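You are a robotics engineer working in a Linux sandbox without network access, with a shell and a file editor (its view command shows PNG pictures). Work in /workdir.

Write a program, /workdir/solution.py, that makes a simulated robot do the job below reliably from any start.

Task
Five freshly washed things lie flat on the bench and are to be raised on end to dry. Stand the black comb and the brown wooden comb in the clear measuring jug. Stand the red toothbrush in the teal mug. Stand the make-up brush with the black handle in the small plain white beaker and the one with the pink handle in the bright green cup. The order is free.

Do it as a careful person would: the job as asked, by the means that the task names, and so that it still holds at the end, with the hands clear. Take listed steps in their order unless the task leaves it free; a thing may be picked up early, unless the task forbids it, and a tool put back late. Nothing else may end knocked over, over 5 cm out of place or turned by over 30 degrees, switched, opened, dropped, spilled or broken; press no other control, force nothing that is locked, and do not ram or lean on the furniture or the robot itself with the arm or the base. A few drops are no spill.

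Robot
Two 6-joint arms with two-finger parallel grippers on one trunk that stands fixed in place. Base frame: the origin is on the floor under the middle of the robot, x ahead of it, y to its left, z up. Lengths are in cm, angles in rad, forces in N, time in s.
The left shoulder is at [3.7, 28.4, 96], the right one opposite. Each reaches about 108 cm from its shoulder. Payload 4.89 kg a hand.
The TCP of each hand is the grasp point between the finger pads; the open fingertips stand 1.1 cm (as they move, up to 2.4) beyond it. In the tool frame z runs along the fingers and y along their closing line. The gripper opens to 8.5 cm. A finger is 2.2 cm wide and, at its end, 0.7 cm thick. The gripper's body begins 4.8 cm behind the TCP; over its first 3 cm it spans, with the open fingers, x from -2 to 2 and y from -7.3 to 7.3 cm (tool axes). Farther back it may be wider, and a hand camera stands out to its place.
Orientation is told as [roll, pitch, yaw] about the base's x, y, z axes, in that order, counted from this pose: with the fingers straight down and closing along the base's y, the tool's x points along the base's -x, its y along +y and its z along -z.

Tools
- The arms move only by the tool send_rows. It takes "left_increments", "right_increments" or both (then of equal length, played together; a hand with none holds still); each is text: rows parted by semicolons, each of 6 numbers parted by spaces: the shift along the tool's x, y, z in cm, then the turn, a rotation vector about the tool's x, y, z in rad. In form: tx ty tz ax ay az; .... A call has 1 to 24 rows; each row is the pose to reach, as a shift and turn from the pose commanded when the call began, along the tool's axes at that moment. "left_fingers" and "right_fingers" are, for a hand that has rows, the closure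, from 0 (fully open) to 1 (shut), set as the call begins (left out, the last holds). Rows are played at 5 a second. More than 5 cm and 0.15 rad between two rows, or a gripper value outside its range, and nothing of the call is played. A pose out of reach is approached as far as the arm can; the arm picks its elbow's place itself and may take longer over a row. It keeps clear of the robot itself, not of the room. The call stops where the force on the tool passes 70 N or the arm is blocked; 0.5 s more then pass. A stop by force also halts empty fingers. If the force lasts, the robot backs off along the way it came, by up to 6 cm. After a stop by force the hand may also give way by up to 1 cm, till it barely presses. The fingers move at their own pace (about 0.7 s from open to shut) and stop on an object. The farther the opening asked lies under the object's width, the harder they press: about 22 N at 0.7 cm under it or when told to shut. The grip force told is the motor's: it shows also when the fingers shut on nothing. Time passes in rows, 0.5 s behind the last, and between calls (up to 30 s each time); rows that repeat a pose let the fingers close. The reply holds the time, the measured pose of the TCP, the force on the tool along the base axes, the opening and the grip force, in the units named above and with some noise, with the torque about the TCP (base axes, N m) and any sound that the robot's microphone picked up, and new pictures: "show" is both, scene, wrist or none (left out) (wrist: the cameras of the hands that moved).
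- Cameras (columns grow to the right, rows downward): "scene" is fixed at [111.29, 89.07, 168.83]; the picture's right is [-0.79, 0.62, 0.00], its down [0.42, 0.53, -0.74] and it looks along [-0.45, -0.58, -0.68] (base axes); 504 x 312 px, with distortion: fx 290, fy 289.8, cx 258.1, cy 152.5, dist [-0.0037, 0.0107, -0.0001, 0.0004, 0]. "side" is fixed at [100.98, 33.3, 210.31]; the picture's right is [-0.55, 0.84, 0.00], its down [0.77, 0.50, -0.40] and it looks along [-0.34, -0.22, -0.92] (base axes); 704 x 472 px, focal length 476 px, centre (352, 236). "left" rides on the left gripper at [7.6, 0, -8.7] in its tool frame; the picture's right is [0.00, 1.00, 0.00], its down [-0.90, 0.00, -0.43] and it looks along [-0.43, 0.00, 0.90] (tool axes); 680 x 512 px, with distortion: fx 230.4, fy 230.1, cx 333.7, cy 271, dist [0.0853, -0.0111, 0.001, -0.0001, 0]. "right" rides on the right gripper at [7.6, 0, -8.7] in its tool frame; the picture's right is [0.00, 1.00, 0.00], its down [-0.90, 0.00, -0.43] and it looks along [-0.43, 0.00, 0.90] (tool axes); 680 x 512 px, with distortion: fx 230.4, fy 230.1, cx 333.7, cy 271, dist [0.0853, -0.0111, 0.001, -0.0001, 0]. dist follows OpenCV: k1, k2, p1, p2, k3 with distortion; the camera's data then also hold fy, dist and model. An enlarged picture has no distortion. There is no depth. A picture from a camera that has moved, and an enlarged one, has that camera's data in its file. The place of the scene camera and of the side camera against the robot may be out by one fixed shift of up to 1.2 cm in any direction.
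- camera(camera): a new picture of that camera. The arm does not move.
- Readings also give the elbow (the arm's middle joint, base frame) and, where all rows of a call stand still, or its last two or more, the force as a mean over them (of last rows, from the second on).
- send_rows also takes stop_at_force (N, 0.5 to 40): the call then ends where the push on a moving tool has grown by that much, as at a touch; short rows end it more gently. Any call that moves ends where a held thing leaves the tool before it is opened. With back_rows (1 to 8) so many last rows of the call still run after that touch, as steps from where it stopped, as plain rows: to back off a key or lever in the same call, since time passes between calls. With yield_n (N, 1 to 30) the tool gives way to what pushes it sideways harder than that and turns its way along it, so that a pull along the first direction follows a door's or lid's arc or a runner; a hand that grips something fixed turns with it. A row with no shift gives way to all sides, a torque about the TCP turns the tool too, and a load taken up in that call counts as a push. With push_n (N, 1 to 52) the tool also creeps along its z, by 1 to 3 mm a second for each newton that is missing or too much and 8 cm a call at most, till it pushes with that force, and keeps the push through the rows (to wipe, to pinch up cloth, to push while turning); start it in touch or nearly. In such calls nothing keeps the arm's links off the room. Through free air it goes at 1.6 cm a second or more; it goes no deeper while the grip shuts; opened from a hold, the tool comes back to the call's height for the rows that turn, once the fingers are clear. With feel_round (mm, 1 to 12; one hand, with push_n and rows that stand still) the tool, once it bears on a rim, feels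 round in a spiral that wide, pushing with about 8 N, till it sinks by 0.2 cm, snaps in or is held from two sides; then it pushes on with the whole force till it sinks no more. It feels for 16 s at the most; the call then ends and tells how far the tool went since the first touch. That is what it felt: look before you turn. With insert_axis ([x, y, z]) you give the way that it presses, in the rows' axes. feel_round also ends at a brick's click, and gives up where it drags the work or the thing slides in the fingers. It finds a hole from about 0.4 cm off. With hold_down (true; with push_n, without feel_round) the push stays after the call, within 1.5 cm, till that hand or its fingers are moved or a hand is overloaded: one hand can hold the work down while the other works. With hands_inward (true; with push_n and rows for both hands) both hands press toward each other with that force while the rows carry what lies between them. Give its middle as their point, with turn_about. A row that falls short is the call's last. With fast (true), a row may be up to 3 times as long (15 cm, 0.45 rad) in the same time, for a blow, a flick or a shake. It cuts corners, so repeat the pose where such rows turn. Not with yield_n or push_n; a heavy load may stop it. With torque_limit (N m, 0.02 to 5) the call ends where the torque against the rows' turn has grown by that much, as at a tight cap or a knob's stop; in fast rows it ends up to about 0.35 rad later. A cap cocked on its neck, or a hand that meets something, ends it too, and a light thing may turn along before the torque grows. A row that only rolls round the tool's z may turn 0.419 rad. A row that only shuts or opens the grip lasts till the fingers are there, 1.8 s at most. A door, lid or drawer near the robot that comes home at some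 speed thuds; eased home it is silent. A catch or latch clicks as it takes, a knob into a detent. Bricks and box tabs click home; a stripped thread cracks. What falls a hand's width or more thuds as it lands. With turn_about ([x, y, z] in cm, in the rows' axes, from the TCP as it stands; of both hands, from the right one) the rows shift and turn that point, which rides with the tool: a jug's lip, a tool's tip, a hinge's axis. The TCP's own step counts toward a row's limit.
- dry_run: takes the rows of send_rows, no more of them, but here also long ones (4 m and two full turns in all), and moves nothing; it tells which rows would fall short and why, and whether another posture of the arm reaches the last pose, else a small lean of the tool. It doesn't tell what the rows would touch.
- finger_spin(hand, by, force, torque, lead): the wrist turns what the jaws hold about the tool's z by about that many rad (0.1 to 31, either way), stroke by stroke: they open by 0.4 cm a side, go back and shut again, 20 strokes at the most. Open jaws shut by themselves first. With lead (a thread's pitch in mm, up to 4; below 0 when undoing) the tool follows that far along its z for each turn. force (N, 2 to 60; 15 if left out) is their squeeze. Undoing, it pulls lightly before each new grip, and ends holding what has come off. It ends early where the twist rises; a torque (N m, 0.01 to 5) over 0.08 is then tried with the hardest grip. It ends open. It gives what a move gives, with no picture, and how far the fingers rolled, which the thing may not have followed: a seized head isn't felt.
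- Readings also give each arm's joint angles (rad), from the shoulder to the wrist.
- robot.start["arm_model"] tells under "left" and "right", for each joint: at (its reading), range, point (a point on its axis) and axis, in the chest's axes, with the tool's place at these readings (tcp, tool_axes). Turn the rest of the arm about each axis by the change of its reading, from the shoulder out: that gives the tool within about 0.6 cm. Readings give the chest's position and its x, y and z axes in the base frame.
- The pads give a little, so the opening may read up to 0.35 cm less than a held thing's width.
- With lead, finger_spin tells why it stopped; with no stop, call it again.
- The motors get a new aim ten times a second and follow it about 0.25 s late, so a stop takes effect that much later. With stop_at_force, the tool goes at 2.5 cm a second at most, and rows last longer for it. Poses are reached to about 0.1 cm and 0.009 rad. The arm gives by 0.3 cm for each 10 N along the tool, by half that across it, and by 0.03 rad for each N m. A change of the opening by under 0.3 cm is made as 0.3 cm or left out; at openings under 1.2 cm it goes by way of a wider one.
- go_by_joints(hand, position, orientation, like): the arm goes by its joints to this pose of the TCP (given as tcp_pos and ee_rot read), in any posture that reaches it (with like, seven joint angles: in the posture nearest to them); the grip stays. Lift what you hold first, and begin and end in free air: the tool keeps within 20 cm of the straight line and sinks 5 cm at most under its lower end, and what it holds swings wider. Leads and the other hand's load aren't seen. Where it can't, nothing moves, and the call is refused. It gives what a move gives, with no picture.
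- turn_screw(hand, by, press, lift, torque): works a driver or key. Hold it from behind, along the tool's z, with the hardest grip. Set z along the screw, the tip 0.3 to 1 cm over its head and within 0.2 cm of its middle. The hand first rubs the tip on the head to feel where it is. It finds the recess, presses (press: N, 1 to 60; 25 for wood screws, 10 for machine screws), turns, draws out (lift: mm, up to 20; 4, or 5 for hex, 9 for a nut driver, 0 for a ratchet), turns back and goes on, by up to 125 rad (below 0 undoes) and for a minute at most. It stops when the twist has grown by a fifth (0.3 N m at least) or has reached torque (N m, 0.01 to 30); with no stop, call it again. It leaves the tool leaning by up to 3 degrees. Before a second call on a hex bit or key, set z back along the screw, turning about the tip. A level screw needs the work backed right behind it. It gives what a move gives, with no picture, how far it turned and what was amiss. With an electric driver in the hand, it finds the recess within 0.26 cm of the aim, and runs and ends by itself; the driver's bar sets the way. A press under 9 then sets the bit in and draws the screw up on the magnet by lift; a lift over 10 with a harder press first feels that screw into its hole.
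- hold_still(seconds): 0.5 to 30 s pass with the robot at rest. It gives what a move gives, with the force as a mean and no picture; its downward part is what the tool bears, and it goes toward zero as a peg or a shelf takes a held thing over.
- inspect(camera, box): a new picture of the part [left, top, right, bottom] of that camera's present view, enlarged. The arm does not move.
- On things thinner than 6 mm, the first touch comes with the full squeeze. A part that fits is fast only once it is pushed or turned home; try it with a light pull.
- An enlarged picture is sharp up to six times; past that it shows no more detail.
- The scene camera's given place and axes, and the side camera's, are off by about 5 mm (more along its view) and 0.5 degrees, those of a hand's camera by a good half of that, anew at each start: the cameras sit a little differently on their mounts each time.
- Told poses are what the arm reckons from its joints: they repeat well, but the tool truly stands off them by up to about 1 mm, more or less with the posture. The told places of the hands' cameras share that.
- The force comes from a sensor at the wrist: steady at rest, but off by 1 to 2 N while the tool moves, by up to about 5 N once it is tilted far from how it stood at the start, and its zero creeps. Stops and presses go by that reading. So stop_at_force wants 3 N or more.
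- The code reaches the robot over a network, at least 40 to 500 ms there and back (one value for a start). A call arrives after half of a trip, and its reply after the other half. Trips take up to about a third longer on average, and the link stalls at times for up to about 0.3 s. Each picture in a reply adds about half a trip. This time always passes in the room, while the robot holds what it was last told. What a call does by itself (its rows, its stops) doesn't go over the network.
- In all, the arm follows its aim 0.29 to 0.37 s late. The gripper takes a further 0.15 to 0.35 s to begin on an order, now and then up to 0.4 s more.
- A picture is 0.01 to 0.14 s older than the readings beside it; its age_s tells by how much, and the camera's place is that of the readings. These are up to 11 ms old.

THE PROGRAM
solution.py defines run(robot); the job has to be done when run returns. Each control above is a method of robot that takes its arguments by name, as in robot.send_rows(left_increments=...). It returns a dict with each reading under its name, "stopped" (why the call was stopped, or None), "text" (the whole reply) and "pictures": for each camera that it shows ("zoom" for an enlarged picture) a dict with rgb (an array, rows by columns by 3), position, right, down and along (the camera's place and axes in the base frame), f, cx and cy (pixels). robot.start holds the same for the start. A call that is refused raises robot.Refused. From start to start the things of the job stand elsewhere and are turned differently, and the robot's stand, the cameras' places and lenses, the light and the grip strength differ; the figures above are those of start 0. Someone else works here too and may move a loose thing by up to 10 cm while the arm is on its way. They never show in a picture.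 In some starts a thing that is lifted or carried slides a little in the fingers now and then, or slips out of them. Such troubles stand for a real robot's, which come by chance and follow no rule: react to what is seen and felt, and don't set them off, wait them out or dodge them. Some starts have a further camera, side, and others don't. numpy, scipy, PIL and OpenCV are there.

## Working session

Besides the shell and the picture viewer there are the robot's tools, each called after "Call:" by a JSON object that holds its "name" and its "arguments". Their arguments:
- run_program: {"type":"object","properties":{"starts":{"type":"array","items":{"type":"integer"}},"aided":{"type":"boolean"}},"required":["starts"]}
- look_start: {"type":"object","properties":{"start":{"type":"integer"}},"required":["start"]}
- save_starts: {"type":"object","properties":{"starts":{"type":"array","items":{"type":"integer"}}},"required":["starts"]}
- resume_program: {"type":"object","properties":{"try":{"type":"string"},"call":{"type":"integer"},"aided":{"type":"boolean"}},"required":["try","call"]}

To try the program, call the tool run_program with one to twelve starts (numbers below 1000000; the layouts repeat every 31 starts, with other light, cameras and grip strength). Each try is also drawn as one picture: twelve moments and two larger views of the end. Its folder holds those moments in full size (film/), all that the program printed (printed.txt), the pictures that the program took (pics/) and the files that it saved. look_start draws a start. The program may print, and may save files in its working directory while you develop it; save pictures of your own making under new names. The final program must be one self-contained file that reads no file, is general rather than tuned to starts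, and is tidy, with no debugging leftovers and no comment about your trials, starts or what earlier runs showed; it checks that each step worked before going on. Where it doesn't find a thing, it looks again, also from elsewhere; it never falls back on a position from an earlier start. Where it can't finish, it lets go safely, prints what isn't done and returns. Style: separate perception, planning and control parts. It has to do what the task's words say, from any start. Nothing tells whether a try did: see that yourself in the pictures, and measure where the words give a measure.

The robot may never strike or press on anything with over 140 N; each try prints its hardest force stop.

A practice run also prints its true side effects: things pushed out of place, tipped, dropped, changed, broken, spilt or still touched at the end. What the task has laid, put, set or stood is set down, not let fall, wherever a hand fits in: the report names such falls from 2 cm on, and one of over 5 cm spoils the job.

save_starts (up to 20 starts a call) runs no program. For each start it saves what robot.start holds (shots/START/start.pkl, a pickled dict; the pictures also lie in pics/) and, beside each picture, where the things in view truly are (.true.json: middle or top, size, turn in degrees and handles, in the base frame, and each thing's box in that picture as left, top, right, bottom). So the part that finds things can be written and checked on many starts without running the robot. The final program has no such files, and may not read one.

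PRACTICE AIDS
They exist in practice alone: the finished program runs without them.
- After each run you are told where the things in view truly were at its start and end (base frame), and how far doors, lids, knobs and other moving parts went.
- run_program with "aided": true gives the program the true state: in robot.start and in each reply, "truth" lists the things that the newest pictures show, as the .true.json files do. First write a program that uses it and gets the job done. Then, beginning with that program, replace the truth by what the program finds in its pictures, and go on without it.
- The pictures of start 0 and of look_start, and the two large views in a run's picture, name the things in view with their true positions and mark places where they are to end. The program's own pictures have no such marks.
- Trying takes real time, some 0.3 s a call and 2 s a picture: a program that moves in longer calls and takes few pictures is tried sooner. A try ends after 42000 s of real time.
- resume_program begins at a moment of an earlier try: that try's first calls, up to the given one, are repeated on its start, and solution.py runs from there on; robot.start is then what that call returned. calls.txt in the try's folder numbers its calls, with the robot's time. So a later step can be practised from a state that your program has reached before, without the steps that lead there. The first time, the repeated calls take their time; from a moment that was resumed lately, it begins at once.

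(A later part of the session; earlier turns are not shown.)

```bash
cd /workdir; cat src/p0_base.py src/p1_models.py
```

```text
"""Stand two combs, a toothbrush and two make-up brushes in their vessels.

Each thing is pinched near its head by a hand that leans over that head, turned
upright, and set down handle first so that it leans on the vessel's rim.

Parts: descriptions, perception (hand cameras only), planning, control, the job.
Lengths are in cm and angles in rad; places are in the base frame.
"""
from contextlib import suppress
from dataclasses import dataclass, field, replace
from functools import cache, partial
from itertools import product

import cv2
import numpy as np
from scipy import ndimage
from scipy.spatial.distance import cdist
from scipy.spatial.transform import Rotation, Slerp

HANDS = ("left", "right")
UP = np.array([0.0, 0.0, 1.0])
TOOL_DOWN = np.diag([-1.0, 1.0, -1.0])


def unit(v):
    v = np.asarray(v, float)
    return v / np.maximum(np.linalg.norm(v, axis=-1, keepdims=True), 1e-9)


def heading(angle):
    """Level unit vectors at the given compass angles."""
    angle = np.asarray(angle, float)
    return np.stack([np.cos(angle), np.sin(angle), np.zeros_like(angle)], -1)


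def turn(vector):
    """Rotation matrices of rotation vectors, of any leading shape."""
    vector = np.asarray(vector, float)
    return Rotation.from_rotvec(vector.reshape(-1, 3)).as_matrix().reshape(vector.shape + (3,))


def frame(position, axes):
    """4x4 poses from positions and 3x3 matrices whose columns are the axes."""
    shape = np.broadcast_shapes(np.shape(position)[:-1], np.shape(axes)[:-2])
    pose = np.zeros(shape + (4, 4))
    pose[..., :3, :3], pose[..., :3, 3], pose[..., 3, 3] = axes, position, 1.0
    return pose


def transform(pose, points):
    """Points (n, 3) carried by poses (..., 4, 4), as (..., n, 3)."""
    return points @ np.swapaxes(pose[..., :3, :3], -1, -2) + pose[..., None, :3, 3]


def shifted(pose, offset):
    return frame(pose[..., :3, 3] + offset, pose[..., :3, :3])


def combos(*values):
    """Every combination of the given values, one per row."""
    return np.stack(np.meshgrid(*values, indexing="ij"), -1).reshape(-1, len(values))


def tool_pose(reading, hand):
    axes = Rotation.from_euler("xyz", reading[hand + "_ee_rot"]).as_matrix() @ TOOL_DOWN
    return frame(np.array(reading[hand + "_tcp_pos"], float), axes)


# ======================================================================================
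# Descriptions: what the vessels, the things and the hand are like
# ======================================================================================

BENCH_HEIGHTS = np.arange(78.0, 94.0, 0.25)    # the bench top is measured within this range
AREA = np.array([[42.0, -92.0], [118.0, 88.0]])  # the level region that is searched
RELIEF_CELL = 0.5


@dataclass(frozen=True)
class VesselKind:
    """An open cone. Radii are outer ones; a clear vessel has a handle and a spout."""
    name: str
    colour: str
    base: float
    rim: float
    height: float
    wall: float = 0.3
    floor: float = 0.5

    @property
    def clear(self):
        return self.colour == "tint"


JUG = VesselKind("clear measuring jug", "tint", 4.9, 5.95, 14.5, 0.25, 0.4)
MUG = VesselKind("teal mug", "teal", 3.0, 3.6, 10.0)
CUP = VesselKind("bright green cup", "green", 3.3, 4.0, 7.5)
BEAKER = VesselKind("white beaker", "white", 2.7, 3.2, 8.0)
VESSELS = (MUG, CUP, BEAKER, JUG)
JUG_HANDLE = np.array([[5.9, 13.0], [8.8, 13.0], [9.6, 12.4], [9.6, 3.0]])  # (radius, height)


@dataclass(frozen=True)
class ThingKind:
    """A long thing. Its own x runs from the handle's end (the foot) to the head."""
    name: str
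    vessel: VesselKind
    outline: tuple      # (x, least y, greatest y) as it lies
    parts: tuple        # (from x, to x, colour); the first is the handle
    level: float        # height of its axis as it lies
    grips: tuple        # x of the places where it is pinched to be stood up
    slope: float = 0.0  # rise of its axis toward the head as it lies
    flat: bool = False  # flat things show either face and need level jaws

    @property
    def length(self):
        return self.outline[-1][0]

    def edges(self, x):
        knots = np.array(self.outline)
        return np.interp(x, knots[:, 0], knots[:, 1]), np.interp(x, knots[:, 0], knots[:, 2])

    def width(self, x):
        low, high = self.edges(x)
        return high - low


def comb(name, colour, length, grips):
    half = length / 2
    outline = ((0, -1.4, 0.5), (half - 2, -1.4, -0.05), (half, -1.4, -0.45),
               (half + 0.1, -1.4, 1.4), (length, -1.4, 1.4))
    parts = ((0, half, colour), (half, length, colour))
    return ThingKind(name, JUG, outline, parts, 0.25, grips, flat=True)


def make_up_brush(name, colour, vessel):
    radii = ((0, 0.4), (8.4, 0.75), (10.9, 0.8), (13.0, 1.1), (14.3, 0.9), (14.8, 0.3))
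    parts = ((0, 8.4, colour), (8.7, 10.6, "metal"), (10.9, 14.8, "hair"))
    return ThingKind(name, vessel, tuple((x, -r, r) for x, r in radii), parts, 0.9, (9.9,), 0.02)


def toothbrush(name, colour, vessel):
    radii = ((0, 0.4), (7, 0.7), (9.9, 0.58), (10, 0.3), (15.1, 0.3), (15.2, 0.55), (18, 0.55))
    parts = ((0, 10, colour), (10, 15.1, colour), (15.3, 18, "bristle"))
    return ThingKind(name, vessel, tuple((x, -r, r) for x, r in radii), parts, 0.45, (13.0,))


THINGS = (      # short ones first: they are less in the way once they stand
    make_up_brush("black make-up brush", "black", BEAKER),
    make_up_brush("pink make-up brush", "pink", CUP),
    toothbrush("red toothbrush", "red", MUG),
    comb("black comb", "black", 19.0, (16.0, 17.2)),
    comb("brown comb", "brown", 24.0, (17.0, 18.5, 20.0)),
)


def chain(start, end, radius, count):
    """Spheres (x, y, z, radius) along a line; the ends may have a leading shape."""
    share = np.linspace(0, 1, count)[:, None]
    centres = np.asarray(start)[..., None, :] * (1 - share) + np.asarray(end)[..., None, :] * share
    return np.concatenate([centres, np.full(centres.shape[:-1] + (1,), radius)], -1)


def carried(poses, spheres):
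    """Spheres of a moving frame at each of its poses."""
    centres = transform(poses, spheres[:, :3])
    return np.concatenate([centres, np.broadcast_to(spheres[:, 3:], centres.shape[:-1] + (1,))], -1)


@dataclass
class Vessel:
    kind: VesselKind
    centre: np.ndarray      # of its underside
    handle: float = 0.0     # compass angle of the handle
    score: float = 0.0

    def fittings(self):
        """Spheres that fill the handle and the spout."""
        if not self.kind.clear:
            return np.zeros((0, 4))
        out = heading(self.handle)
        knots = self.centre + JUG_HANDLE[:, :1] * out + JUG_HANDLE[:, 1:] * UP
        spout = self.centre - self.kind.rim * out + (self.kind.height - 1.0) * UP
        return np.vstack([chain(knots[0], knots[1], 1.2, 3), chain(knots[2], knots[3], 1.2, 8),
                          np.r_[spout, 1.3]])

    def hides(self, eye, points):
        """Whether the vessel's wall stands between an eye above it and the points."""
        kind, place = self.kind, points - self.centre
        ray = (eye - points) * (kind.height - place[..., 2:]) / np.maximum(eye[2] - points[..., 2:], 0.1)
        nearest = np.clip(-(place * ray)[..., :2].sum(-1) / ((ray[..., :2] ** 2).sum(-1) + 1e-9), 0, 1)

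        def outside(at):
            return np.hypot(at[..., 0], at[..., 1]) - kind.base - (kind.rim - kind.base) * at[..., 2] / kind.height

        crossed = np.where(outside(place) < 0, outside(place + ray) > -kind.wall,
                           np.minimum(outside(place + nearest[..., None] * ray), outside(place + ray)) < 0.2)
        return crossed & (place[..., 2] < kind.height)

    @property
    def mouth(self):
        return self.centre + self.kind.height * UP


@dataclass
class Thing:
    kind: ThingKind
    pose: np.ndarray        # its own frame, with the origin at the foot
    score: float = 0.0

    def point(self, x):
        return self.pose[:3, 3] + np.multiply.outer(x, self.pose[:3, 0])

    @property
    def middle(self):
        return self.point(self.kind.length / 2)

    def spheres(self):
        return carried(self.pose, thing_spheres(self.kind))

    def coincides(self, other):
        """Whether most of it lies where another thing does."""
        return np.median(cdist(self.spheres()[:, :3], other.spheres()[:, :3]).min(1)) < 0.9

    def offset(self, other):
        """How far its ends lie from those of another sighting, at the most."""
        ends = np.array([0, self.kind.length])
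        return float(np.linalg.norm(self.point(ends) - other.point(ends), axis=1).max())


@dataclass
class Load:
    """A thing in a hand."""
    hand: str
    kind: ThingKind
    hold: np.ndarray        # the thing's pose in the tool frame
    width: float            # between the pads

    def spheres(self):
        return carried(self.hold, thing_spheres(self.kind))


def thing_spheres(kind):
    """Spheres that fill a thing, in its own frame."""
    x = np.linspace(0.4, kind.length - 0.4, int(kind.length))
    low, high = kind.edges(x)
    if kind.flat:
        return np.vstack([np.c_[x, y, 0 * x, 0 * x + 0.35] for y in (low + 0.3, high - 0.3)])
    return np.c_[x, 0 * x, 0 * x, high]


JAW_MAX = 8.5
PAD_HALF_WIDTH = 1.1
PAD_THICKNESS = 0.75
CAMERA_PLACE = np.array([7.6, 0, -8.7])
CAMERA_SPHERES = np.array([[8.3, 0, -10.0, 2.4], [6.5, 0, -12.0, 1.6], [4.5, 0, -13.0, 1.6]])


def fingertip(opening):
    """How far the fingertips stand beyond the TCP: they swing forward as the jaws shut."""
    return 1.1 + np.sqrt(5.75 ** 2 - (opening / 2 - 0.55) ** 2) - 4.4


def pad_spheres(opening):
    tip, y = fingertip(opening), (opening + PAD_THICKNESS) / 2
    centres = combos([-0.7, 0, 0.7], [-y, y], tip - np.array([0.4, 1.1, 1.9, 2.7]))
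    return np.c_[centres, np.full(len(centres), 0.45)]


def gripper_spheres(opening):
    """Spheres that fill the gripper behind its pads, in the tool frame."""
    tip, half, shut = fingertip(opening), opening / 2, 1 - opening / JAW_MAX
    knuckle = (6.2 - 0.65 * shut ** 2, -8.8 + 2.4 * shut)
    links = (((half + 0.8, tip - 1.8), (half + 0.9, tip - 3.6), 0.65, 0.3, 3),
             ((half + 1.0, tip - 4.4), (half + 2.5, tip - 5.1), 0.8, 0.6, 2),
             ((half + 2.6, tip - 5.3), knuckle, 0.85, 0.5, 5),
             ((half + 0.8, tip - 4.5), (1.6, -7.5), 0.9, 1.1, 4))
    parts = [chain([x, side * a[0], a[1]], [x, side * b[0], b[1]], radius, count)
             for a, b, radius, spread, count in links
             for side in (-1, 1) for x in (-spread, spread)]
    parts.append(chain([0, -3.2, -8.3], [0, 3.2, -8.3], 2.0, 4))
    parts.append(chain([0, 0, -11.0], [0, 0, -14.0], 3.9, 2))
    return np.vstack(parts)



def hand_spheres(opening):
    return np.vstack([pad_spheres(opening), gripper_spheres(opening), CAMERA_SPHERES])
```

```bash
cd /workdir; cat src/p2_perception.py
```

```text
# ======================================================================================
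# Perception
# ======================================================================================

SEARCH = 26.0               # how far round its last place a lost thing is sought
VESSEL_SEEN, LYING_SEEN, HELD_SEEN, STANDING_SEEN = 0.25, 0.45, 0.5, 0.3   # scores that count as a sighting
STILL_SEEN, CLEARLY_SEEN = 0.33, 0.62
LOOKS = {                   # the ways in which a colour may show, in glare and in shadow
    "black": ("black", "matt black", "dark"), "brown": ("brown", "matt brown"),
    "pink": ("pink", "any pink"), "red": ("red", "any red"),
}


def ramp(value, none, full):
    return np.clip((value - none) / (full - none), 0, 1)


def band(value, a, b, c, d):
    return ramp(value, a, b) * ramp(value, d, c)


def blur(image, sigma):
    return cv2.GaussianBlur(image.astype(np.float32), (0, 0), sigma)


def lookup(image, u, v):
    """Bilinear samples of an image at pixel coordinates of any shape."""
    pad = -u.size % 512 or 512
    maps = [np.pad(c.ravel().astype(np.float32), (0, pad)).reshape(-1, 512) for c in (u, v)]
    values = cv2.remap(image, *maps, cv2.INTER_LINEAR, borderMode=cv2.BORDER_CONSTANT)
    return values.reshape((-1,) + image.shape[2:])[:u.size].reshape(u.shape + image.shape[2:])


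def colour_layers(rgb):
    """How much each pixel is of each colour, judged against the bench's wood beside it."""
    log = np.log(blur(rgb, 0.6) + 10)
    a, b, light = log[..., 0] - log[..., 1], log[..., 1] - log[..., 2], log.mean(2)
    woody = (a > 0.03) & (a < 0.4) & (b > 0.1) & (b < 0.6) & (light > 3.7)
    if woody.sum() < 500:
        woody[:] = True
    for spread in (1.0, 0.1):
        near = woody & (abs(a - np.median(a[woody])) < spread) & (abs(b - np.median(b[woody])) < spread)
        woody = near if near.any() else woody
    a, b = a - np.median(a[woody]), b - np.median(b[woody])
    wood = band(a, -0.10, -0.06, 0.07, 0.11) * band(b, -0.16, -0.10, 0.12, 0.2) * ramp(light, 3.3, 3.7)
    size = wood.shape[::-1]
    sums = [cv2.resize(blur(cv2.resize(layer, None, fx=0.125, fy=0.125, interpolation=cv2.INTER_AREA), 2.5), size)
            for layer in (light * wood, wood)]
    shade = light - (sums[0] + 0.01 * np.median(light[woody])) / (sums[1] + 0.01)
    slope = np.hypot(*np.gradient(light))
    layers = {
        "wood": wood * ramp(shade, -0.6, -0.35),
        "matt black": band(a, -0.45, -0.3, 0.02, 0.12) * ramp(b, -0.55, -0.4)
        * np.maximum(ramp(b, -0.08, -0.17) * ramp(shade, -0.1, -0.4), ramp(shade, -0.4, -0.8)),
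        "dark": ramp(shade, -1.0, -1.7),
        "matt brown": band(a, 0.08, 0.18, 0.55, 0.7) * band(b, -0.22, -0.12, 0.2, 0.35) * ramp(shade, 0.0, -0.25),
        "any red": ramp(a, 0.08, 0.28) * ramp(b, -0.65, -0.5) * ramp(b - 0.25 * a, -0.12, -0.22),
        "any pink": band(a, 0.03, 0.15, 0.5, 0.65) * band(b, -0.7, -0.55, -0.3, -0.15),
        "hair": band(a, -0.03, 0.07, 0.4, 0.55) * band(b, -0.45, -0.3, -0.03, 0.08) * ramp(shade, -0.3, -0.6),
        "metal": band(a, -0.15, -0.08, 0.2, 0.3) * band(b, -0.25, -0.15, 0.2, 0.3) * ramp(shade, -0.8, -0.45),
        "white": band(a, -0.3, -0.2, -0.06, -0.01) * band(b, -0.42, -0.32, -0.15, -0.08) * ramp(shade, -1.2, -0.9),
        "green": ramp(a, -0.2, -0.4) * ramp(b, -0.05, 0.1),
        "teal": ramp(a, -0.25, -0.45) * band(b, -0.6, -0.48, -0.1, 0.0),
        "tint": -(light + 2 * b),       # clear plastic darkens and greys what lies behind it
        "edge": np.minimum(slope / (4 * np.median(slope[woody]) + 1e-4), 1),
        "grain": np.clip(blur(light, 1.2) - blur(light, 5), -0.05, 0.05) * cv2.erode(wood, np.ones((9, 9))),
        "tone": np.dstack([2 * a, 2 * b, shade]),
    }
    glare = band(a, -0.3, -0.2, -0.05, 0.0) * band(b, -0.55, -0.42, -0.18, -0.1)
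    sheen = band(a, -0.02, 0.06, 0.3, 0.45) * band(b, -0.35, -0.27, -0.14, -0.08)
    layers["black"] = np.maximum(layers["matt black"], 0.65 * glare)
    layers["brown"] = np.maximum(layers["matt brown"], 0.65 * sheen)
    layers["red"] = layers["any red"] * (0.4 + 0.6 * ramp(a, 0.3, 0.65))
    layers["pink"] = layers["any pink"] * ramp(b, -0.2, -0.33) * ramp(shade, -0.4, -0.15)
    layers["bristle"] = np.maximum(0.5 * layers["red"], band(a, -0.3, -0.2, 0.2, 0.4) * band(b, -0.55, -0.42, -0.18, -0.1))
    return {name: layer.astype(np.float32) for name, layer in layers.items()}


class Camera:
    """The lens and place of one picture; mount is the camera's offset in the tool frame."""

    def __init__(self, picture, tool, mount=np.zeros(3)):
        self.eye = np.asarray(picture["position"], float) + tool[:3, :3] @ mount
        self.axes = np.array([picture["right"], picture["down"], picture["along"]], float)
        self.focal = picture["f"], picture.get("fy", picture["f"])
        self.middle = picture["cx"], picture["cy"]
        self.dist = picture.get("dist", np.zeros(5))

    def pixels(self, points):
        """Pixel coordinates of points; those behind or far beside the lens get (-9, -9)."""
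        local = (points - self.eye) @ self.axes.T
        depth = np.maximum(local[..., 2], 1e-3)
        x, y = local[..., 0] / depth, local[..., 1] / depth
        k1, k2, p1, p2, k3 = self.dist
        r = np.minimum(x * x + y * y, 4.0)
        gain = 1 + r * (k1 + r * (k2 + r * k3))
        u = self.focal[0] * (x * gain + 2 * p1 * x * y + p2 * (r + 2 * x * x)) + self.middle[0]
        v = self.focal[1] * (y * gain + 2 * p2 * x * y + p1 * (r + 2 * y * y)) + self.middle[1]
        return np.where(r < 4, u, -9), np.where(r < 4, v, -9)


class View(Camera):
    """A hand camera's picture, sorted by colour, with the gripper masked out."""

    def __init__(self, reading, hand, mount):
        picture, self.tool = reading["pictures"][hand], tool_pose(reading, hand)
        super().__init__(picture, self.tool, mount)
        self.layers = colour_layers(picture["rgb"])
        self.open = np.zeros(picture["rgb"].shape[:2], np.float32)
        self.open[2:-2, 2:-2] = 1
        opening = float(np.clip(reading[hand + "_grip_width"], 0, JAW_MAX))
        self.mask(carried(self.tool, pad_spheres(opening)), 0.0)
        self.mask(carried(self.tool, gripper_spheres(opening)), 0.15)

    def mask(self, spheres, margin):
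        """Leave out the pixels that show these spheres."""
        ring = heading(np.linspace(0, 2 * np.pi, 12, endpoint=False))
        centres = spheres[:, :3]
        sight = unit(centres - self.eye)
        across = unit(np.cross(sight, self.axes[0]))
        spokes = ring[:, :1] * across[:, None] + ring[:, 1:2] * np.cross(sight, across)[:, None]
        u, v = self.pixels(centres[:, None] + spokes * (1.05 * spheres[:, 3, None, None] + margin))
        for outline in np.stack([u, v], -1):
            outline = outline[outline[:, 0] != -9].round().astype(np.int32)
            if len(outline) > 2:
                cv2.fillConvexPoly(self.open, outline, 0.0)

    def locate(self, points, vessels=()):
        """The pixels of points, and whether the picture shows them past the vessels."""
        pixels = self.pixels(points)
        seen = lookup(self.open, *pixels) > 0.99
        for vessel in vessels:
            if not vessel.kind.clear:
                seen &= ~vessel.hides(self.eye, points)
        return pixels, seen

    def sample(self, layer, points, vessels=()):
        pixels, seen = self.locate(points, vessels)
        return lookup(self.layers[layer], *pixels), seen

    def detail(self, points):
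        """The weight of this view at the points: near and steep views count most."""
        ray = points - self.eye
        distance = np.linalg.norm(ray, axis=-1)
        return np.minimum((40 / distance) ** 2 * (0.1 + 0.9 * (ray[..., 2] / distance) ** 2), 3.0)

    def onto(self, points, height):
        """Where the sight lines through the points meet a level, or each of a column of levels."""
        ray = points - self.eye
        return self.eye + ray * (height - self.eye[2]) / np.minimum(ray[..., 2:], -1e-3)


def polish(score, start, steps, rounds=5):
    """Climb a score, which takes rows of parameters, on ever finer grids."""
    pattern = combos(*[[0, -step, step] if step else [0] for step in steps])
    best = np.asarray(start, float)
    for level in range(rounds):
        for _ in range(6):
            trials = best + pattern / 2 ** level
            values = score(trials)
            best = trials[np.argmax(values)]
            if np.argmax(values) == 0:
                break
    return best, float(values.max())


def best_of(fits, least=0.0):
    """The fit with the highest score, or None if none scores enough."""
    return max((fit for fit in fits if fit and fit.score > least), key=lambda fit: fit.score, default=None)


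def peaks(rows, values, count, apart):
    """Indices of the best rows that lie apart from each other."""
    values, chosen = values.astype(float), []
    while len(chosen) < count and np.isfinite(values).any():
        chosen.append(int(np.argmax(values)))
        values[np.linalg.norm(rows - rows[chosen[-1]], axis=1) < apart] = -np.inf
    return chosen


def level_grid(step, height, low=AREA[0], high=AREA[1]):
    x, y = np.meshgrid(np.arange(low[0], high[0], step), np.arange(low[1], high[1], step), indexing="ij")
    return np.stack([x, y, np.full_like(x, height)], -1)


def camera_mount(readings, hand):
    """The camera's offset from its stated place, from where its pictures show the open pads."""
    tool = tool_pose(readings[-1], hand)
    camera = Camera(readings[-1]["pictures"][hand], tool)
    brightest = np.max([reading["pictures"][hand]["rgb"] for reading in readings], 0)
    image = np.log(brightest.mean(2) + 20).astype(np.float32)
    x, y, z = PAD_HALF_WIDTH, JAW_MAX / 2, fingertip(JAW_MAX) - 0.2
    edges = [(chain([x, s * (y + 0.15), z], [x, s * (y + 0.55), z], 0, 5), [0, 0, 1]) for s in (-1, 1)]
    edges += [(chain([0.8 * x, s * y, z], [-0.8 * x, s * y, z], 0, 8), [0, -s, 0]) for s in (-1, 1)]
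    edges += [(chain([-x, s * y, z - 0.4], [-x, s * y, z - 3.1], 0, 10), [0, -s, 0]) for s in (-1, 1)]
    points = np.vstack([line[:, :3] for line, _ in edges])
    outward = np.vstack([np.tile(normal, (len(line), 1)) for line, normal in edges])

    def contrast(mounts, gap=0.07):
        outer, inner = (lookup(image, *camera.pixels(transform(tool, points + side * outward - mounts[:, None])))
                        for side in (gap, -gap))
        return (outer - inner).mean(1) - 0.1 * (mounts ** 2).sum(1)

    trials = combos(*[np.arange(-0.6, 0.61, 0.15)] * 3)
    return polish(contrast, trials[np.argmax(contrast(trials, 0.15))], [0.08] * 3, 3)[0]


def bench_height(views):
    """The level at which the views agree best on the grain of the wood."""
    def agreement(height):
        points = level_grid(0.5, height)
        grain, seen = map(np.array, zip(*(view.sample("grain", points) for view in views)))
        grain = grain * seen
        return (grain.sum(0) ** 2 - (grain ** 2).sum(0)).sum() / (grain ** 2 * (seen.sum(0) - 1)).sum()

    coarse = max(BENCH_HEIGHTS[::4], key=agreement)
    return float(max(BENCH_HEIGHTS[abs(BENCH_HEIGHTS - coarse) < 1], key=agreement))


def fused(views, layer, points, vessels=()):
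    """A layer's mean over the views that show the points."""
    total, weights = 0.0, 1e-3
    for view in views:
        values, seen = view.sample(layer, points, vessels)
        weight = seen * view.detail(points)
        total, weights = total + weight * values, weights + weight
    return (total / weights).astype(np.float32)


def bench_outline(views, height):
    """The convex outline of the wooden top."""
    points = level_grid(0.5, height)
    wood = (fused(views, "wood", points) > 0.5).astype(np.uint8)
    labels, _ = ndimage.label(cv2.morphologyEx(wood, cv2.MORPH_OPEN, np.ones((5, 5), np.uint8)))
    labels[labels == 0] = -1
    largest = np.argmax(np.bincount(labels[labels > 0], minlength=1))
    return cv2.convexHull(points[labels == largest][:, :2].astype(np.float32))[:, 0]


def inset(outline, points):
    """How far level points lie inside a convex outline."""
    along = unit(np.roll(outline, -1, 0) - outline)
    inward = np.c_[-along[:, 1], along[:, 0]]
    inward *= np.sign(((outline.mean(0) - outline) * inward).sum(1, keepdims=True))
    return (points[..., :2] @ inward.T - (outline * inward).sum(1)).min(-1)


def relief(views, height, outline):
    """How high whatever stands on the bench rises over each cell of the level grid.

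    A place is empty where the views see wood through it; of the rest of a column,
    the top is where the views agree best on its colour.
    """
    ground, rises = level_grid(RELIEF_CELL, height), np.arange(0.5, 26, 0.75)[:, None, None]
    solid, misfit = [], []
    for rise in rises.ravel():
        tones, seen = np.zeros((len(views),) + ground.shape, np.float32), np.zeros((len(views),) + ground.shape[:2], bool)
        wood = np.zeros(ground.shape[:2], np.float32)
        for i, view in enumerate(views):
            near = abs(ground[0, :, 1] - view.eye[1]) < 48
            u, v = view.pixels(ground[:, near] + rise * UP)
            seen[i][:, near] = lookup(view.open, u, v) > 0.99
            tones[i][:, near] = lookup(view.layers["tone"], u, v)
            wood[:, near] += seen[i][:, near] * lookup(view.layers["wood"], u, v)
        count = seen.sum(0)
        mean = (tones * seen[..., None]).sum(0) / np.maximum(count, 1)[..., None]
        misfit.append(blur((seen * np.minimum(abs(tones - mean).sum(-1), 1)).sum(0) / np.maximum(count - 1, 1), 1))
        solid.append((wood < 1.5) & (wood <= 0.4 * count) & (count > 1))
    grounded = np.cumsum(solid, 0) > 0.7 * np.arange(1, len(rises) + 1)[:, None, None]
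    misfit = np.where(rises <= ((solid & grounded) * rises).max(0), misfit, np.inf)
    tops = ((misfit < misfit.min(0) + 0.04) * rises).max(0)
    return ndimage.median_filter(tops, 3) * (inset(outline, ground) > 1)


# ---- Vessels -------------------------------------------------------------------------

def silhouette(view, kind, centres):
    """Points on the outline of vessels as the view casts it on the bench, and outward normals."""
    lift = view.eye[2] - centres[:, 2:]
    scale = lift / np.maximum(lift - kind.height, 1.0)
    offset = (centres - view.eye) * [1, 1, 0] * (scale - 1)
    radius = kind.rim * scale
    distance = np.linalg.norm(offset, axis=1, keepdims=True) + 1e-6
    tangent = np.arccos(np.clip((kind.base - radius) / distance, -1, 1))
    ones, arc, side = np.ones_like(tangent), np.linspace(-1, 1, 20), np.linspace(0.15, 0.85, 5)
    angle = np.hstack([tangent * arc, np.pi + (np.pi - tangent) * arc[2::3], tangent + 0 * side, 0 * side - tangent])
    share = ones * np.r_[np.ones(20), np.zeros(6), side, side]
    real = (share == 1) | (tangent < 3.1)
    normals = heading(angle + np.arctan2(offset[:, 1:2], offset[:, :1]))
    reach = kind.base + share * (radius - kind.base)
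    return centres[:, None] + share[..., None] * offset[:, None] + reach[..., None] * normals, normals, real
< truncated lines 293-407 >
...  low, high = kind.edges(x)
    across, half = unit(np.cross(poses[:, :3, 0], poses[:, :3, 3] - eye)), (high - low) / 2
    if kind.flat:
        broad, thin = (abs((across * poses[:, :3, axis]).sum(1, keepdims=True)) for axis in (1, 2))
        half = broad * half + thin * kind.level
    return transform(poses, np.c_[x, (low + high) / 2, 0 * x]) + (share * half + aside)[..., None] * across[:, None]


def joint_score(parts, shown):
    """One score from those of a thing's parts: every part that is in view has to fit, the handle most."""
    weights = np.minimum(2 * np.array(shown), 1)
    weights[0] *= 2
    mean = (weights * np.log(np.maximum(parts, 0) + 0.05)).sum(0) / (weights.sum(0) + 1e-6)
    return (np.exp(mean) - 0.05) * np.minimum(np.mean(shown, 0) / 0.5, 1) ** 0.5


def thing_scores(views, kind, poses, vessels=(), part_count=None):
    """How well a thing, or its first parts, shows at each pose, from 0 to 1."""
    middles = poses[:, :3, 3] + poses[:, :3, 0] * kind.length / 2
    vessels = [vessel for vessel in vessels if np.linalg.norm(vessel.centre - middles[0]) < 30]
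    parts, shown = [], []
    for colour, rows in pattern_of(kind)[:part_count]:
        sides = np.c_[np.maximum(rows[:, 3], 0), np.maximum(-rows[:, 3], 0)]
        totals, weights, most = 0.0, 1e-3, 0.0
        for view in views:
            pixels, seen = view.locate(pattern_points(kind, rows, poses, view.eye), vessels)
            values = np.array([lookup(view.layers[look], *pixels) for look in LOOKS.get(colour, [colour])])
            detail = view.detail(middles)[:, None]
            totals, weights = totals + detail * ((values * seen) @ sides), weights + detail * (seen @ sides)
            most = np.maximum(most, seen @ sides[:, 0])
        parts.append(((totals / weights) @ [1, -1]).max(0))
        shown.append(most)
    return joint_score(parts, shown)


def best_views(views, point, count=5):
    """Those of the views that show a point in most detail."""
    showing = [view for view in views if view.sample("wood", point[None])[1][0]] or views
    return sorted(showing, key=lambda view: -view.detail(point))[:count]


def fit_thing(views, kind, poses, start, steps, vessels=()):
    """The thing at the best of the poses that a function makes of rows of parameters near a start."""
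    best, score = polish(lambda rows: thing_scores(views, kind, poses(rows), vessels), start, steps, 3)
    return Thing(kind, poses(best[None])[0], score)


def lying_poses(kind, rows, face):
    """Poses from rows of (x, y, z of the middle, compass angle, slope); face is 1 or -1."""
    along = heading(rows[:, 3]) * np.cos(rows[:, 4:]) + UP * np.sin(rows[:, 4:])
    across = face * heading(rows[:, 3] + np.pi / 2)
    return frame(rows[:, :3] - along * kind.length / 2, np.stack([along, across, np.cross(along, across)], -1))


def find_lying(views, kind, height, vessels, low=AREA[0], high=AREA[1]):
    """The best fit of a thing that lies flat on the given level, or None."""
    cell = 0.25
    grid = level_grid(cell, height + kind.level, low, high)
    pattern = pattern_of(kind, 0.7)
    maps = {colour: blur(fused(views, colour, grid, vessels), 0.8) for colour in {colour for colour, _ in pattern}}
    key = maps[pattern[0][0]]
    slim = ((key > 0.25) & (key > blur(key, 6) + 0.08))[::2, ::2]
    seeds = grid[::2, ::2][slim][np.argsort((blur(key, 6) - key)[::2, ::2][slim])[:1200]]
    if not len(seeds):
        return None
    pivot = np.array([kind.parts[0][1] / 2, np.mean(kind.edges(kind.parts[0][1] / 2)), 0])
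    rows, faces, values = [], [], []
    for face, angle in product((1, -1) if kind.flat else (1,), np.radians(np.arange(0, 360, 4))):
        pose = lying_poses(kind, np.array([[0, 0, 0, angle, 0]]), face)
        middles = seeds - transform(pose[0], pivot[None])
        parts = []
        for colour, samples in pattern:
            cells = (middles[:, None, :2] + pattern_points(kind, samples, pose, 100 * UP)[..., :2] - low) / cell
            parts.append(lookup(maps[colour], cells[..., 1], cells[..., 0]) @ samples[:, 3])
        value = joint_score(parts, np.ones_like(parts))
        rows.append(np.r_[middles[np.argmax(value)], angle, kind.slope])
        faces.append(face)
        values.append(value.max())
    rows = np.array(rows)
    apart = np.c_[rows[:, :2], 8 * heading(rows[:, 3]), 5 * np.array(faces)]
    things = [Thing(kind, lying_poses(kind, rows[i:i + 1], faces[i])[0]) for i in peaks(apart, np.array(values), 3, 3.0)]
    return best_of(refit_lying(views, thing, vessels) for thing in things)


def refit_lying(views, thing, vessels):
    """The best fit of a thing near where it was, slid and turned on its level."""
    def poses(rows):
        spin = turn(rows[:, 2:] * UP)
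        return frame(thing.middle + rows * [1, 1, 0] + spin @ (thing.pose[:3, 3] - thing.middle), spin @ thing.pose[:3, :3])

    return fit_thing(best_views(views, thing.middle), thing.kind, poses, np.zeros(3), [0.3, 0.3, 0.03], vessels)


def refit_held(views, load, tool, vessels):
    """The best fit of a pinched thing that may have slid between the pads and swung about their closing line.

    One view can hardly tell a swing from a slide, so the fit scores only as well as its worst view.
    """
    thing = Thing(load.kind, tool @ load.hold)
    along, closing = thing.pose[:3, 0], tool[:3, 1]
    tip = tool[:3, 3] + tool[:3, 2] * fingertip(load.width)
    pinch = thing.point((tip - thing.pose[:3, 3]) @ along)

    def poses(rows):
        swing = turn(rows[:, 1:] * closing)
        return frame(pinch + swing @ (thing.pose[:3, 3] - pinch) + rows[:, :1] * (swing @ along), swing @ thing.pose[:3, :3])

    def scores(rows):
        return np.array([thing_scores([view], thing.kind, poses(rows), vessels, 1) for view in views])

    def merit(rows):
        return np.log(scores(rows) + 0.05).mean(0) - 0.04 * np.linalg.norm(rows / [1, 0.15], axis=1)

    trials = combos(np.arange(-3, 3.1, 0.5), np.radians(np.arange(-48, 49, 2)))
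    best = polish(merit, trials[np.argmax(merit(trials))], [0.25, 0.02], 3)[0][None]
    return Thing(thing.kind, poses(best)[0], scores(best).min())


def find_propped(views, kind, height, vessels, place):
    """The best fit of a thing near a place that lies on top of others or leans on them, or None."""
    views, fits = best_views(views, place, 4), []
    for view, rise in product(views[:2], (1.5, 5.0)):
        seed = find_lying([view], kind, height + rise, vessels, place[:2] - SEARCH, place[:2] + SEARCH)
        if seed is None:
            continue
        face, levels = np.sign(seed.pose[2, 2]), combos(*[height + kind.level + np.arange(0, 12, 0.8)] * 2)
        foot, head = (view.onto(seed.point(x), levels[:, i:i + 1]) for i, x in enumerate((0, kind.length)))
        along = unit(head - foot)
        trials = np.c_[(foot + head) / 2, np.arctan2(along[:, 1], along[:, 0]), np.arcsin(along[:, 2])]
        start = trials[np.argmax(thing_scores(views, kind, lying_poses(kind, trials, face), vessels))]
        fits.append(fit_thing(views, kind, partial(lying_poses, kind, face=face), start, [0.4, 0.4, 0.4, 0.04, 0.04], vessels))
    return best_of(fits)


def leaning_poses(kind, vessel, rows, head_up=True):
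    """Poses of a thing that leans in a vessel with an end on its floor.

    The rows hold that end's x and y from the middle, the compass angle at which the thing
    meets the rim, its spin about itself (0: a face toward the rim) and its gap to the rim.
    """
    shape, (x, y, bearing, spin, gap) = vessel.kind, rows.T
    depth, mouth = shape.height - shape.floor, shape.rim - shape.wall
    half = max(np.abs(kind.edges(depth)))
    reach = np.sqrt(mouth ** 2 - half ** 2) - kind.level - half * abs(np.sin(spin)) if kind.flat else mouth - half
    low = np.c_[x, y, 0 * x]
    along = unit(heading(bearing) * (reach - gap)[:, None] + depth * UP - low)
    low = low + vessel.centre + (shape.floor + 0.1) * UP
    if not head_up:
        low, along = low + kind.length * along, -along
    across = unit(np.cross(along, heading(bearing)))
    return frame(low, turn(along * spin[:, None]) @ np.stack([along, across, np.cross(along, across)], -1))


def find_standing(views, kind, vessel, vessels, head_up=True):
    """The best fit of a thing that leans in a vessel."""
    views = best_views(views, vessel.mouth)
    room = vessel.kind.base - vessel.kind.wall - 0.5
    spins = np.radians(np.arange(0, 360, 60)) if kind.flat else [0.0]
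    bearing, ahead, aside, spin = combos(np.radians(np.arange(0, 360, 10)), [-1, -0.4, 0.1, 0.6], [-0.5, 0, 0.5], spins).T
    low = room * (heading(bearing) * ahead[:, None] + heading(bearing + np.pi / 2) * aside[:, None])
    trials = np.c_[low[:, :2], bearing, spin]

    def poses(rows):
        inside = rows[:, :2] * room / np.maximum(np.linalg.norm(rows[:, :2], axis=1, keepdims=True), room)
        return leaning_poses(kind, vessel, np.c_[inside, rows[:, 2:], np.zeros(len(rows))], head_up)

    scores = thing_scores(views[:3], kind, poses(trials), vessels)
    steps = [0.5, 0.5, 0.08, 0.3 * kind.flat]
    return best_of(fit_thing(views, kind, poses, trials[i], steps, vessels) for i in peaks(trials * [1, 1, 5, 1], scores, 2, 2.0))


# ---- The whole scene -----------------------------------------------------------------

@dataclass
class Scene:
    height: float           # of the bench top
    outline: np.ndarray     # of the bench top
    vessels: dict = field(default_factory=dict)
    things: dict = field(default_factory=dict)
    room: np.ndarray = None  # distance to the clutter, over the level grid and upward

    def raise_by(self, rise):
        """Correct the height of the bench, and of all that is on it."""
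        self.height += rise
        self.vessels = {kind: replace(vessel, centre=vessel.centre + rise * UP) for kind, vessel in self.vessels.items()}
        self.things = {kind: replace(thing, pose=shifted(thing.pose, rise * UP)) for kind, thing in self.things.items()}

    def stands(self, kind):
        """Whether a thing was last seen with its foot on the floor of its vessel."""
        if kind not in self.things or kind.vessel not in self.vessels:
            return False
        thing, vessel = self.things[kind], self.vessels[kind.vessel]
        return np.linalg.norm(thing.point(0) - vessel.centre) < vessel.kind.base + 0.3 and thing.pose[2, 0] > 0.6

    def missing(self):
        return [kind for kind in VESSELS + THINGS if kind not in self.vessels and kind not in self.things]

    def spread(self):
        """Places spread along the near part of the bench."""
        (near, right), (_, left) = self.outline.min(0), self.outline.max(0)
        return [np.array([near + 18, y, self.height]) for y in np.linspace(right + 18, left - 18, 5)]

    def take_in(self, views, kinds=VESSELS + THINGS):
        for kind in kinds:
            (self.seek_vessel if kind in VESSELS else self.seek_thing)(views, kind)

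    def seek_vessel(self, views, kind):
        """Note where the views show a vessel: near its last place if it is there, else anywhere."""
        last = self.vessels.pop(kind, None)
        centres = level_grid(0.8, self.height).reshape(-1, 3)
        centres = centres[inset(self.outline, centres) > 0]
        for other in self.vessels.values():
            centres = centres[np.linalg.norm(centres - other.centre, axis=1) > kind.base + other.kind.base]
        regions = [centres[np.linalg.norm(centres - last.centre, axis=1) < 13], centres] if last else [centres]
        for region in regions:
            vessel = best_of([find_vessel(views, kind, region)], VESSEL_SEEN)
            if vessel:
                self.vessels[kind] = replace(vessel, handle=handle_angle(views, vessel)) if kind.clear else vessel
                return

    def note_thing(self, kind, fits, least):
        """Note the best of a thing's fits that does not lie where another thing fits better."""
        others = [thing for thing in self.things.values() if thing.kind is not kind]
        thing = best_of([fit for fit in fits if fit and not any(
            other.score > fit.score and fit.coincides(other) for other in others)], least)
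        if thing:
            self.things[kind] = thing
        return thing

    def seek_thing(self, views, kind):
        """Note where the views show a thing: in its vessel or flat on the bench."""
        stood, vessels = self.stands(kind), self.vessels.values()
        self.things.pop(kind, None)
        standing = find_standing(views, kind, self.vessels[kind.vessel], vessels) if kind.vessel in self.vessels else None
        if stood and self.note_thing(kind, [standing], STANDING_SEEN):
            return
        if not self.note_thing(kind, [find_lying(views, kind, self.height, vessels)], LYING_SEEN):
            self.note_thing(kind, [standing], STANDING_SEEN)

    def seek_fallen(self, views, kind, place):
        """Note where near views show a thing that may have come to rest in any way near a place."""
        vessels = self.vessels.values()
        flat = find_lying(views, kind, self.height, vessels, place[:2] - SEARCH, place[:2] + SEARCH)
        if self.note_thing(kind, [flat], CLEARLY_SEEN):
            return
        fits = [find_standing(views, kind, vessel, vessels, head_up) for vessel in vessels for head_up in (True, False)
                if np.linalg.norm(vessel.centre - place) < SEARCH]
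        self.note_thing(kind, [flat, find_propped(views, kind, self.height, vessels, place), *fits], 1.5 * STANDING_SEEN)

    def map_clutter(self, views):
        """Note how far each place lies from whatever else stands on the bench."""
        tops, ground = relief(views, self.height, self.outline), level_grid(RELIEF_CELL, self.height)
        known = [np.r_[vessel.centre, vessel.kind.rim + 2.0][None] for vessel in self.vessels.values()]
        known += [vessel.fittings() for vessel in self.vessels.values()] + [thing.spheres() for thing in self.things.values()]
        for x, y, _, radius in np.vstack(known + [np.zeros((0, 4))]):
            tops[np.hypot(ground[..., 0] - x, ground[..., 1] - y) < radius + 1.2] = 0
        tops = ndimage.grey_opening(tops, 3)
        labels, count = ndimage.label(tops > 1.5)
        for label in range(1, count + 1):       # plain faces seem higher in their middles than they are
            blob = labels == label
            tops[blob] = 1.15 * np.minimum(tops[blob], np.percentile(tops[blob], 65))
        solid = np.arange(0.5, 36, RELIEF_CELL) < tops[..., None]
        solid[0, 0, 0] = True
        self.room = RELIEF_CELL * (ndimage.distance_transform_edt(~solid) - ndimage.distance_transform_edt(solid))

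    def clutter(self, points):
        """How far points lie from the clutter; negative within it."""
        cells = np.rint((points - np.r_[AREA[0], self.height + 0.5]) / RELIEF_CELL).astype(int)
        return self.room[tuple(np.moveaxis(np.clip(cells, 0, np.array(self.room.shape) - 1), -1, 0))]
```

```bash
cd /workdir; sed -n 288,412p src/p2_perception.py
```

```text
    share = ones * np.r_[np.ones(20), np.zeros(6), side, side]
    real = (share == 1) | (tangent < 3.1)
    normals = heading(angle + np.arctan2(offset[:, 1:2], offset[:, :1]))
    reach = kind.base + share * (radius - kind.base)
    return centres[:, None] + share[..., None] * offset[:, None] + reach[..., None] * normals, normals, real


def outline_evidence(view, kind, centres, gap):
    """What one view says, point by point, about a vessel at each centre; and which points it shows."""
    points, normals, real = silhouette(view, kind, centres)
    inner, inner_seen = view.sample(kind.colour, points - gap * normals)
    outer, outer_seen = view.sample(kind.colour, points + gap * normals)
    seen = inner_seen & outer_seen & real
    if not kind.clear:
        return inner - outer * (1 - 0.6 * inner * view.sample("edge", points)[0]), seen
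    step = np.clip((inner - outer) / 0.12, -1, 1) * (0.3 + 0.7 * view.sample("metal", points - 2 * gap * normals)[0])
    out = np.tile(heading(np.linspace(0, 2 * np.pi, 18, endpoint=False)), (2, 1))
    radius, height = np.repeat([[kind.base, 0.2], [kind.rim - 0.1, kind.height]], 18, 0).T[..., None]
    circles = centres[:, None] + radius * out + height * UP
    edge, edge_seen = view.sample("edge", circles)
    beside = sum(view.sample("edge", circles + side * (gap + 0.35) * out)[0] for side in (-1, 1)) / 2
    return np.hstack([step, 1.5 * (edge - beside)]), np.hstack([seen, edge_seen])


def vessel_scores(views, kind, centres, gap=0.25):
    """How well a vessel shows at each centre (0 to 1), and the weight of the views that show it."""
    total, weights = np.zeros(len(centres)), np.zeros(len(centres))
    for view in views:
        detail = np.minimum(view.detail(centres), 1.5)
        near = np.flatnonzero(detail > 0.12)
        if len(near):
            evidence, seen = outline_evidence(view, kind, centres[near], gap)
            total[near] += detail[near] * (evidence * seen).mean(1)
            weights[near] += detail[near] * seen.mean(1)
    return total / (weights + 0.2), weights


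def fit_vessel(views, kind, centre):
    def score(rows):
        return vessel_scores(views, kind, np.c_[rows, np.full(len(rows), centre[2])])[0]

    best, value = polish(score, centre[:2], [0.4, 0.4], 4)
    return Vessel(kind, np.r_[best, centre[2]], score=value)


def find_vessel(views, kind, centres):
    """The best fit of a vessel among candidate centres, or None."""
    if kind.clear:
        floor = centres[:, None] + 0.6 * kind.base * heading(np.arange(6))
        centres = centres[fused(views, "metal", floor).mean(1) > 0.5]
    else:
        centres = centres[fused(views, kind.colour, centres + UP * kind.height / 2) > 0.35]
    if not len(centres):
        return None
    values = vessel_scores(views, kind, centres, 0.6)[0]
    return best_of(fit_vessel(views, kind, centres[i]) for i in peaks(centres, values, 4, 2.5))


def vessel_near(views, vessel):
    """The best fit of a vessel in the neighbourhood of its last place, or None."""
    centres = level_grid(0.8, vessel.centre[2], vessel.centre[:2] - 12, vessel.centre[:2] + 12).reshape(-1, 3)
    same = fit_vessel(views, vessel.kind, vessel.centre)
    moved = best_of([find_vessel(views, vessel.kind, centres)], same.score + 0.08)
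    return best_of([same, moved], 0.6 * VESSEL_SEEN)


def handle_angle(views, jug):
    """The compass angle at which the views show the edges of a jug's handle and, opposite, its spout."""
    (inner, top), _, (outer, _), (_, bottom) = JUG_HANDLE
    rim, height = jug.kind.rim, jug.kind.height
    lines = [([inner + 0.5, 1.1, top], [outer, 1.1, top], [0, 0.7, 0], 8),
             ([outer + 0.4, 0.8, top], [outer + 0.4, 0, top], [0.7, 0, 0], 2),
             ([outer, 1.0, top - 2], [outer, 0.9, bottom + 1], [0, 0.7, 0], 6),
             ([-rim - 1.0, 0.3, height], [-rim - 0.3, 1.9, height], [-0.6, 0.3, 0], 4)]
    points = np.vstack([chain(a, b, 0, count)[:, :3] * [1, side, 1] for a, b, _, count in lines for side in (1, -1)])
    aside = np.vstack([np.tile(off, (count, 1)) * [1, side, 1] for _, _, off, count in lines for side in (1, -1)])
    marks = np.array([[0.0, -np.interp(z, [0, height], [jug.kind.base, rim]), z] for z in np.linspace(4, 13, 12)])
    points = np.vstack([points, marks])
    aside = np.vstack([aside, np.resize([[3.2, 1.1, 0], [-3.2, 1.1, 0]], marks.shape)])
    angles = np.radians(np.arange(0, 360, 2))
    poses = frame(jug.centre, turn(angles[:, None] * UP))
    on, off = transform(poses, points), transform(poses, points + aside)
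    total, weights = 0.0, 1e-3
    for view in views:
        edge, seen = view.sample("edge", on)
        weight = seen * np.minimum(view.detail(on), 1.5)
        plain = 0.2 + 0.8 * view.sample("metal", off)[0]
        total = total + (weight * plain * (edge - view.sample("edge", off)[0])).sum(1)
        weights = weights + weight.sum(1)
    return float(angles[np.argmax(ndimage.gaussian_filter1d(total / weights, 1, mode="wrap"))])


# ---- Things --------------------------------------------------------------------------

@cache
def pattern_of(kind, step=0.35):
    """Samples of each part: its colour and rows of (x, half widths aside, cm aside, weight).

    Weights are positive on the part and negative in its surround; the thing's ends count more.
    """
    body = [(0, 0, 1), (0.5, 0, 1), (-0.5, 0, 1), (1, -0.15, 1), (-1, 0.15, 1)]
    surround = [(1, 0.2, -1), (1, 0.55, -1), (-1, -0.2, -1), (-1, -0.55, -1)]
    pattern = []
    for start, end, colour in kind.parts:
        rows = [(x, share, aside, weight * (2.5 if min(x, kind.length - x) < 1 else 1))
                for x in np.linspace(start + 0.15, end - 0.15, int((end - start) / step) + 1)
                for share, aside, weight in body + surround * (colour != "metal")]
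        beyond = [x for tip, way in ((0, -1), (kind.length, 1)) if tip in (start, end)
                  for x in tip + way * np.arange(0.2, 1, step)]
        rows = np.array(rows + [(x, share, 0, -3) for x in beyond for share in (-0.7, 0, 0.7)])
        for side in (rows[:, 3] > 0, rows[:, 3] < 0):
            rows[side, 3] /= abs(rows[side, 3].sum())
        pattern.append((colour, rows))
    return pattern


def pattern_points(kind, rows, poses, eye):
    """Where the samples of a part lie, for each pose, when it is seen from an eye."""
    x, share, aside, _ = rows.T
    low, high = kind.edges(x)
    across, half = unit(np.cross(poses[:, :3, 0], poses[:, :3, 3] - eye)), (high - low) / 2
    if kind.flat:
        broad, thin = (abs((across * poses[:, :3, axis]).sum(1, keepdims=True)) for axis in (1, 2))
        half = broad * half + thin * kind.level
    return transform(poses, np.c_[x, (low + high) / 2, 0 * x]) + (share * half + aside)[..., None] * across[:, None]
```

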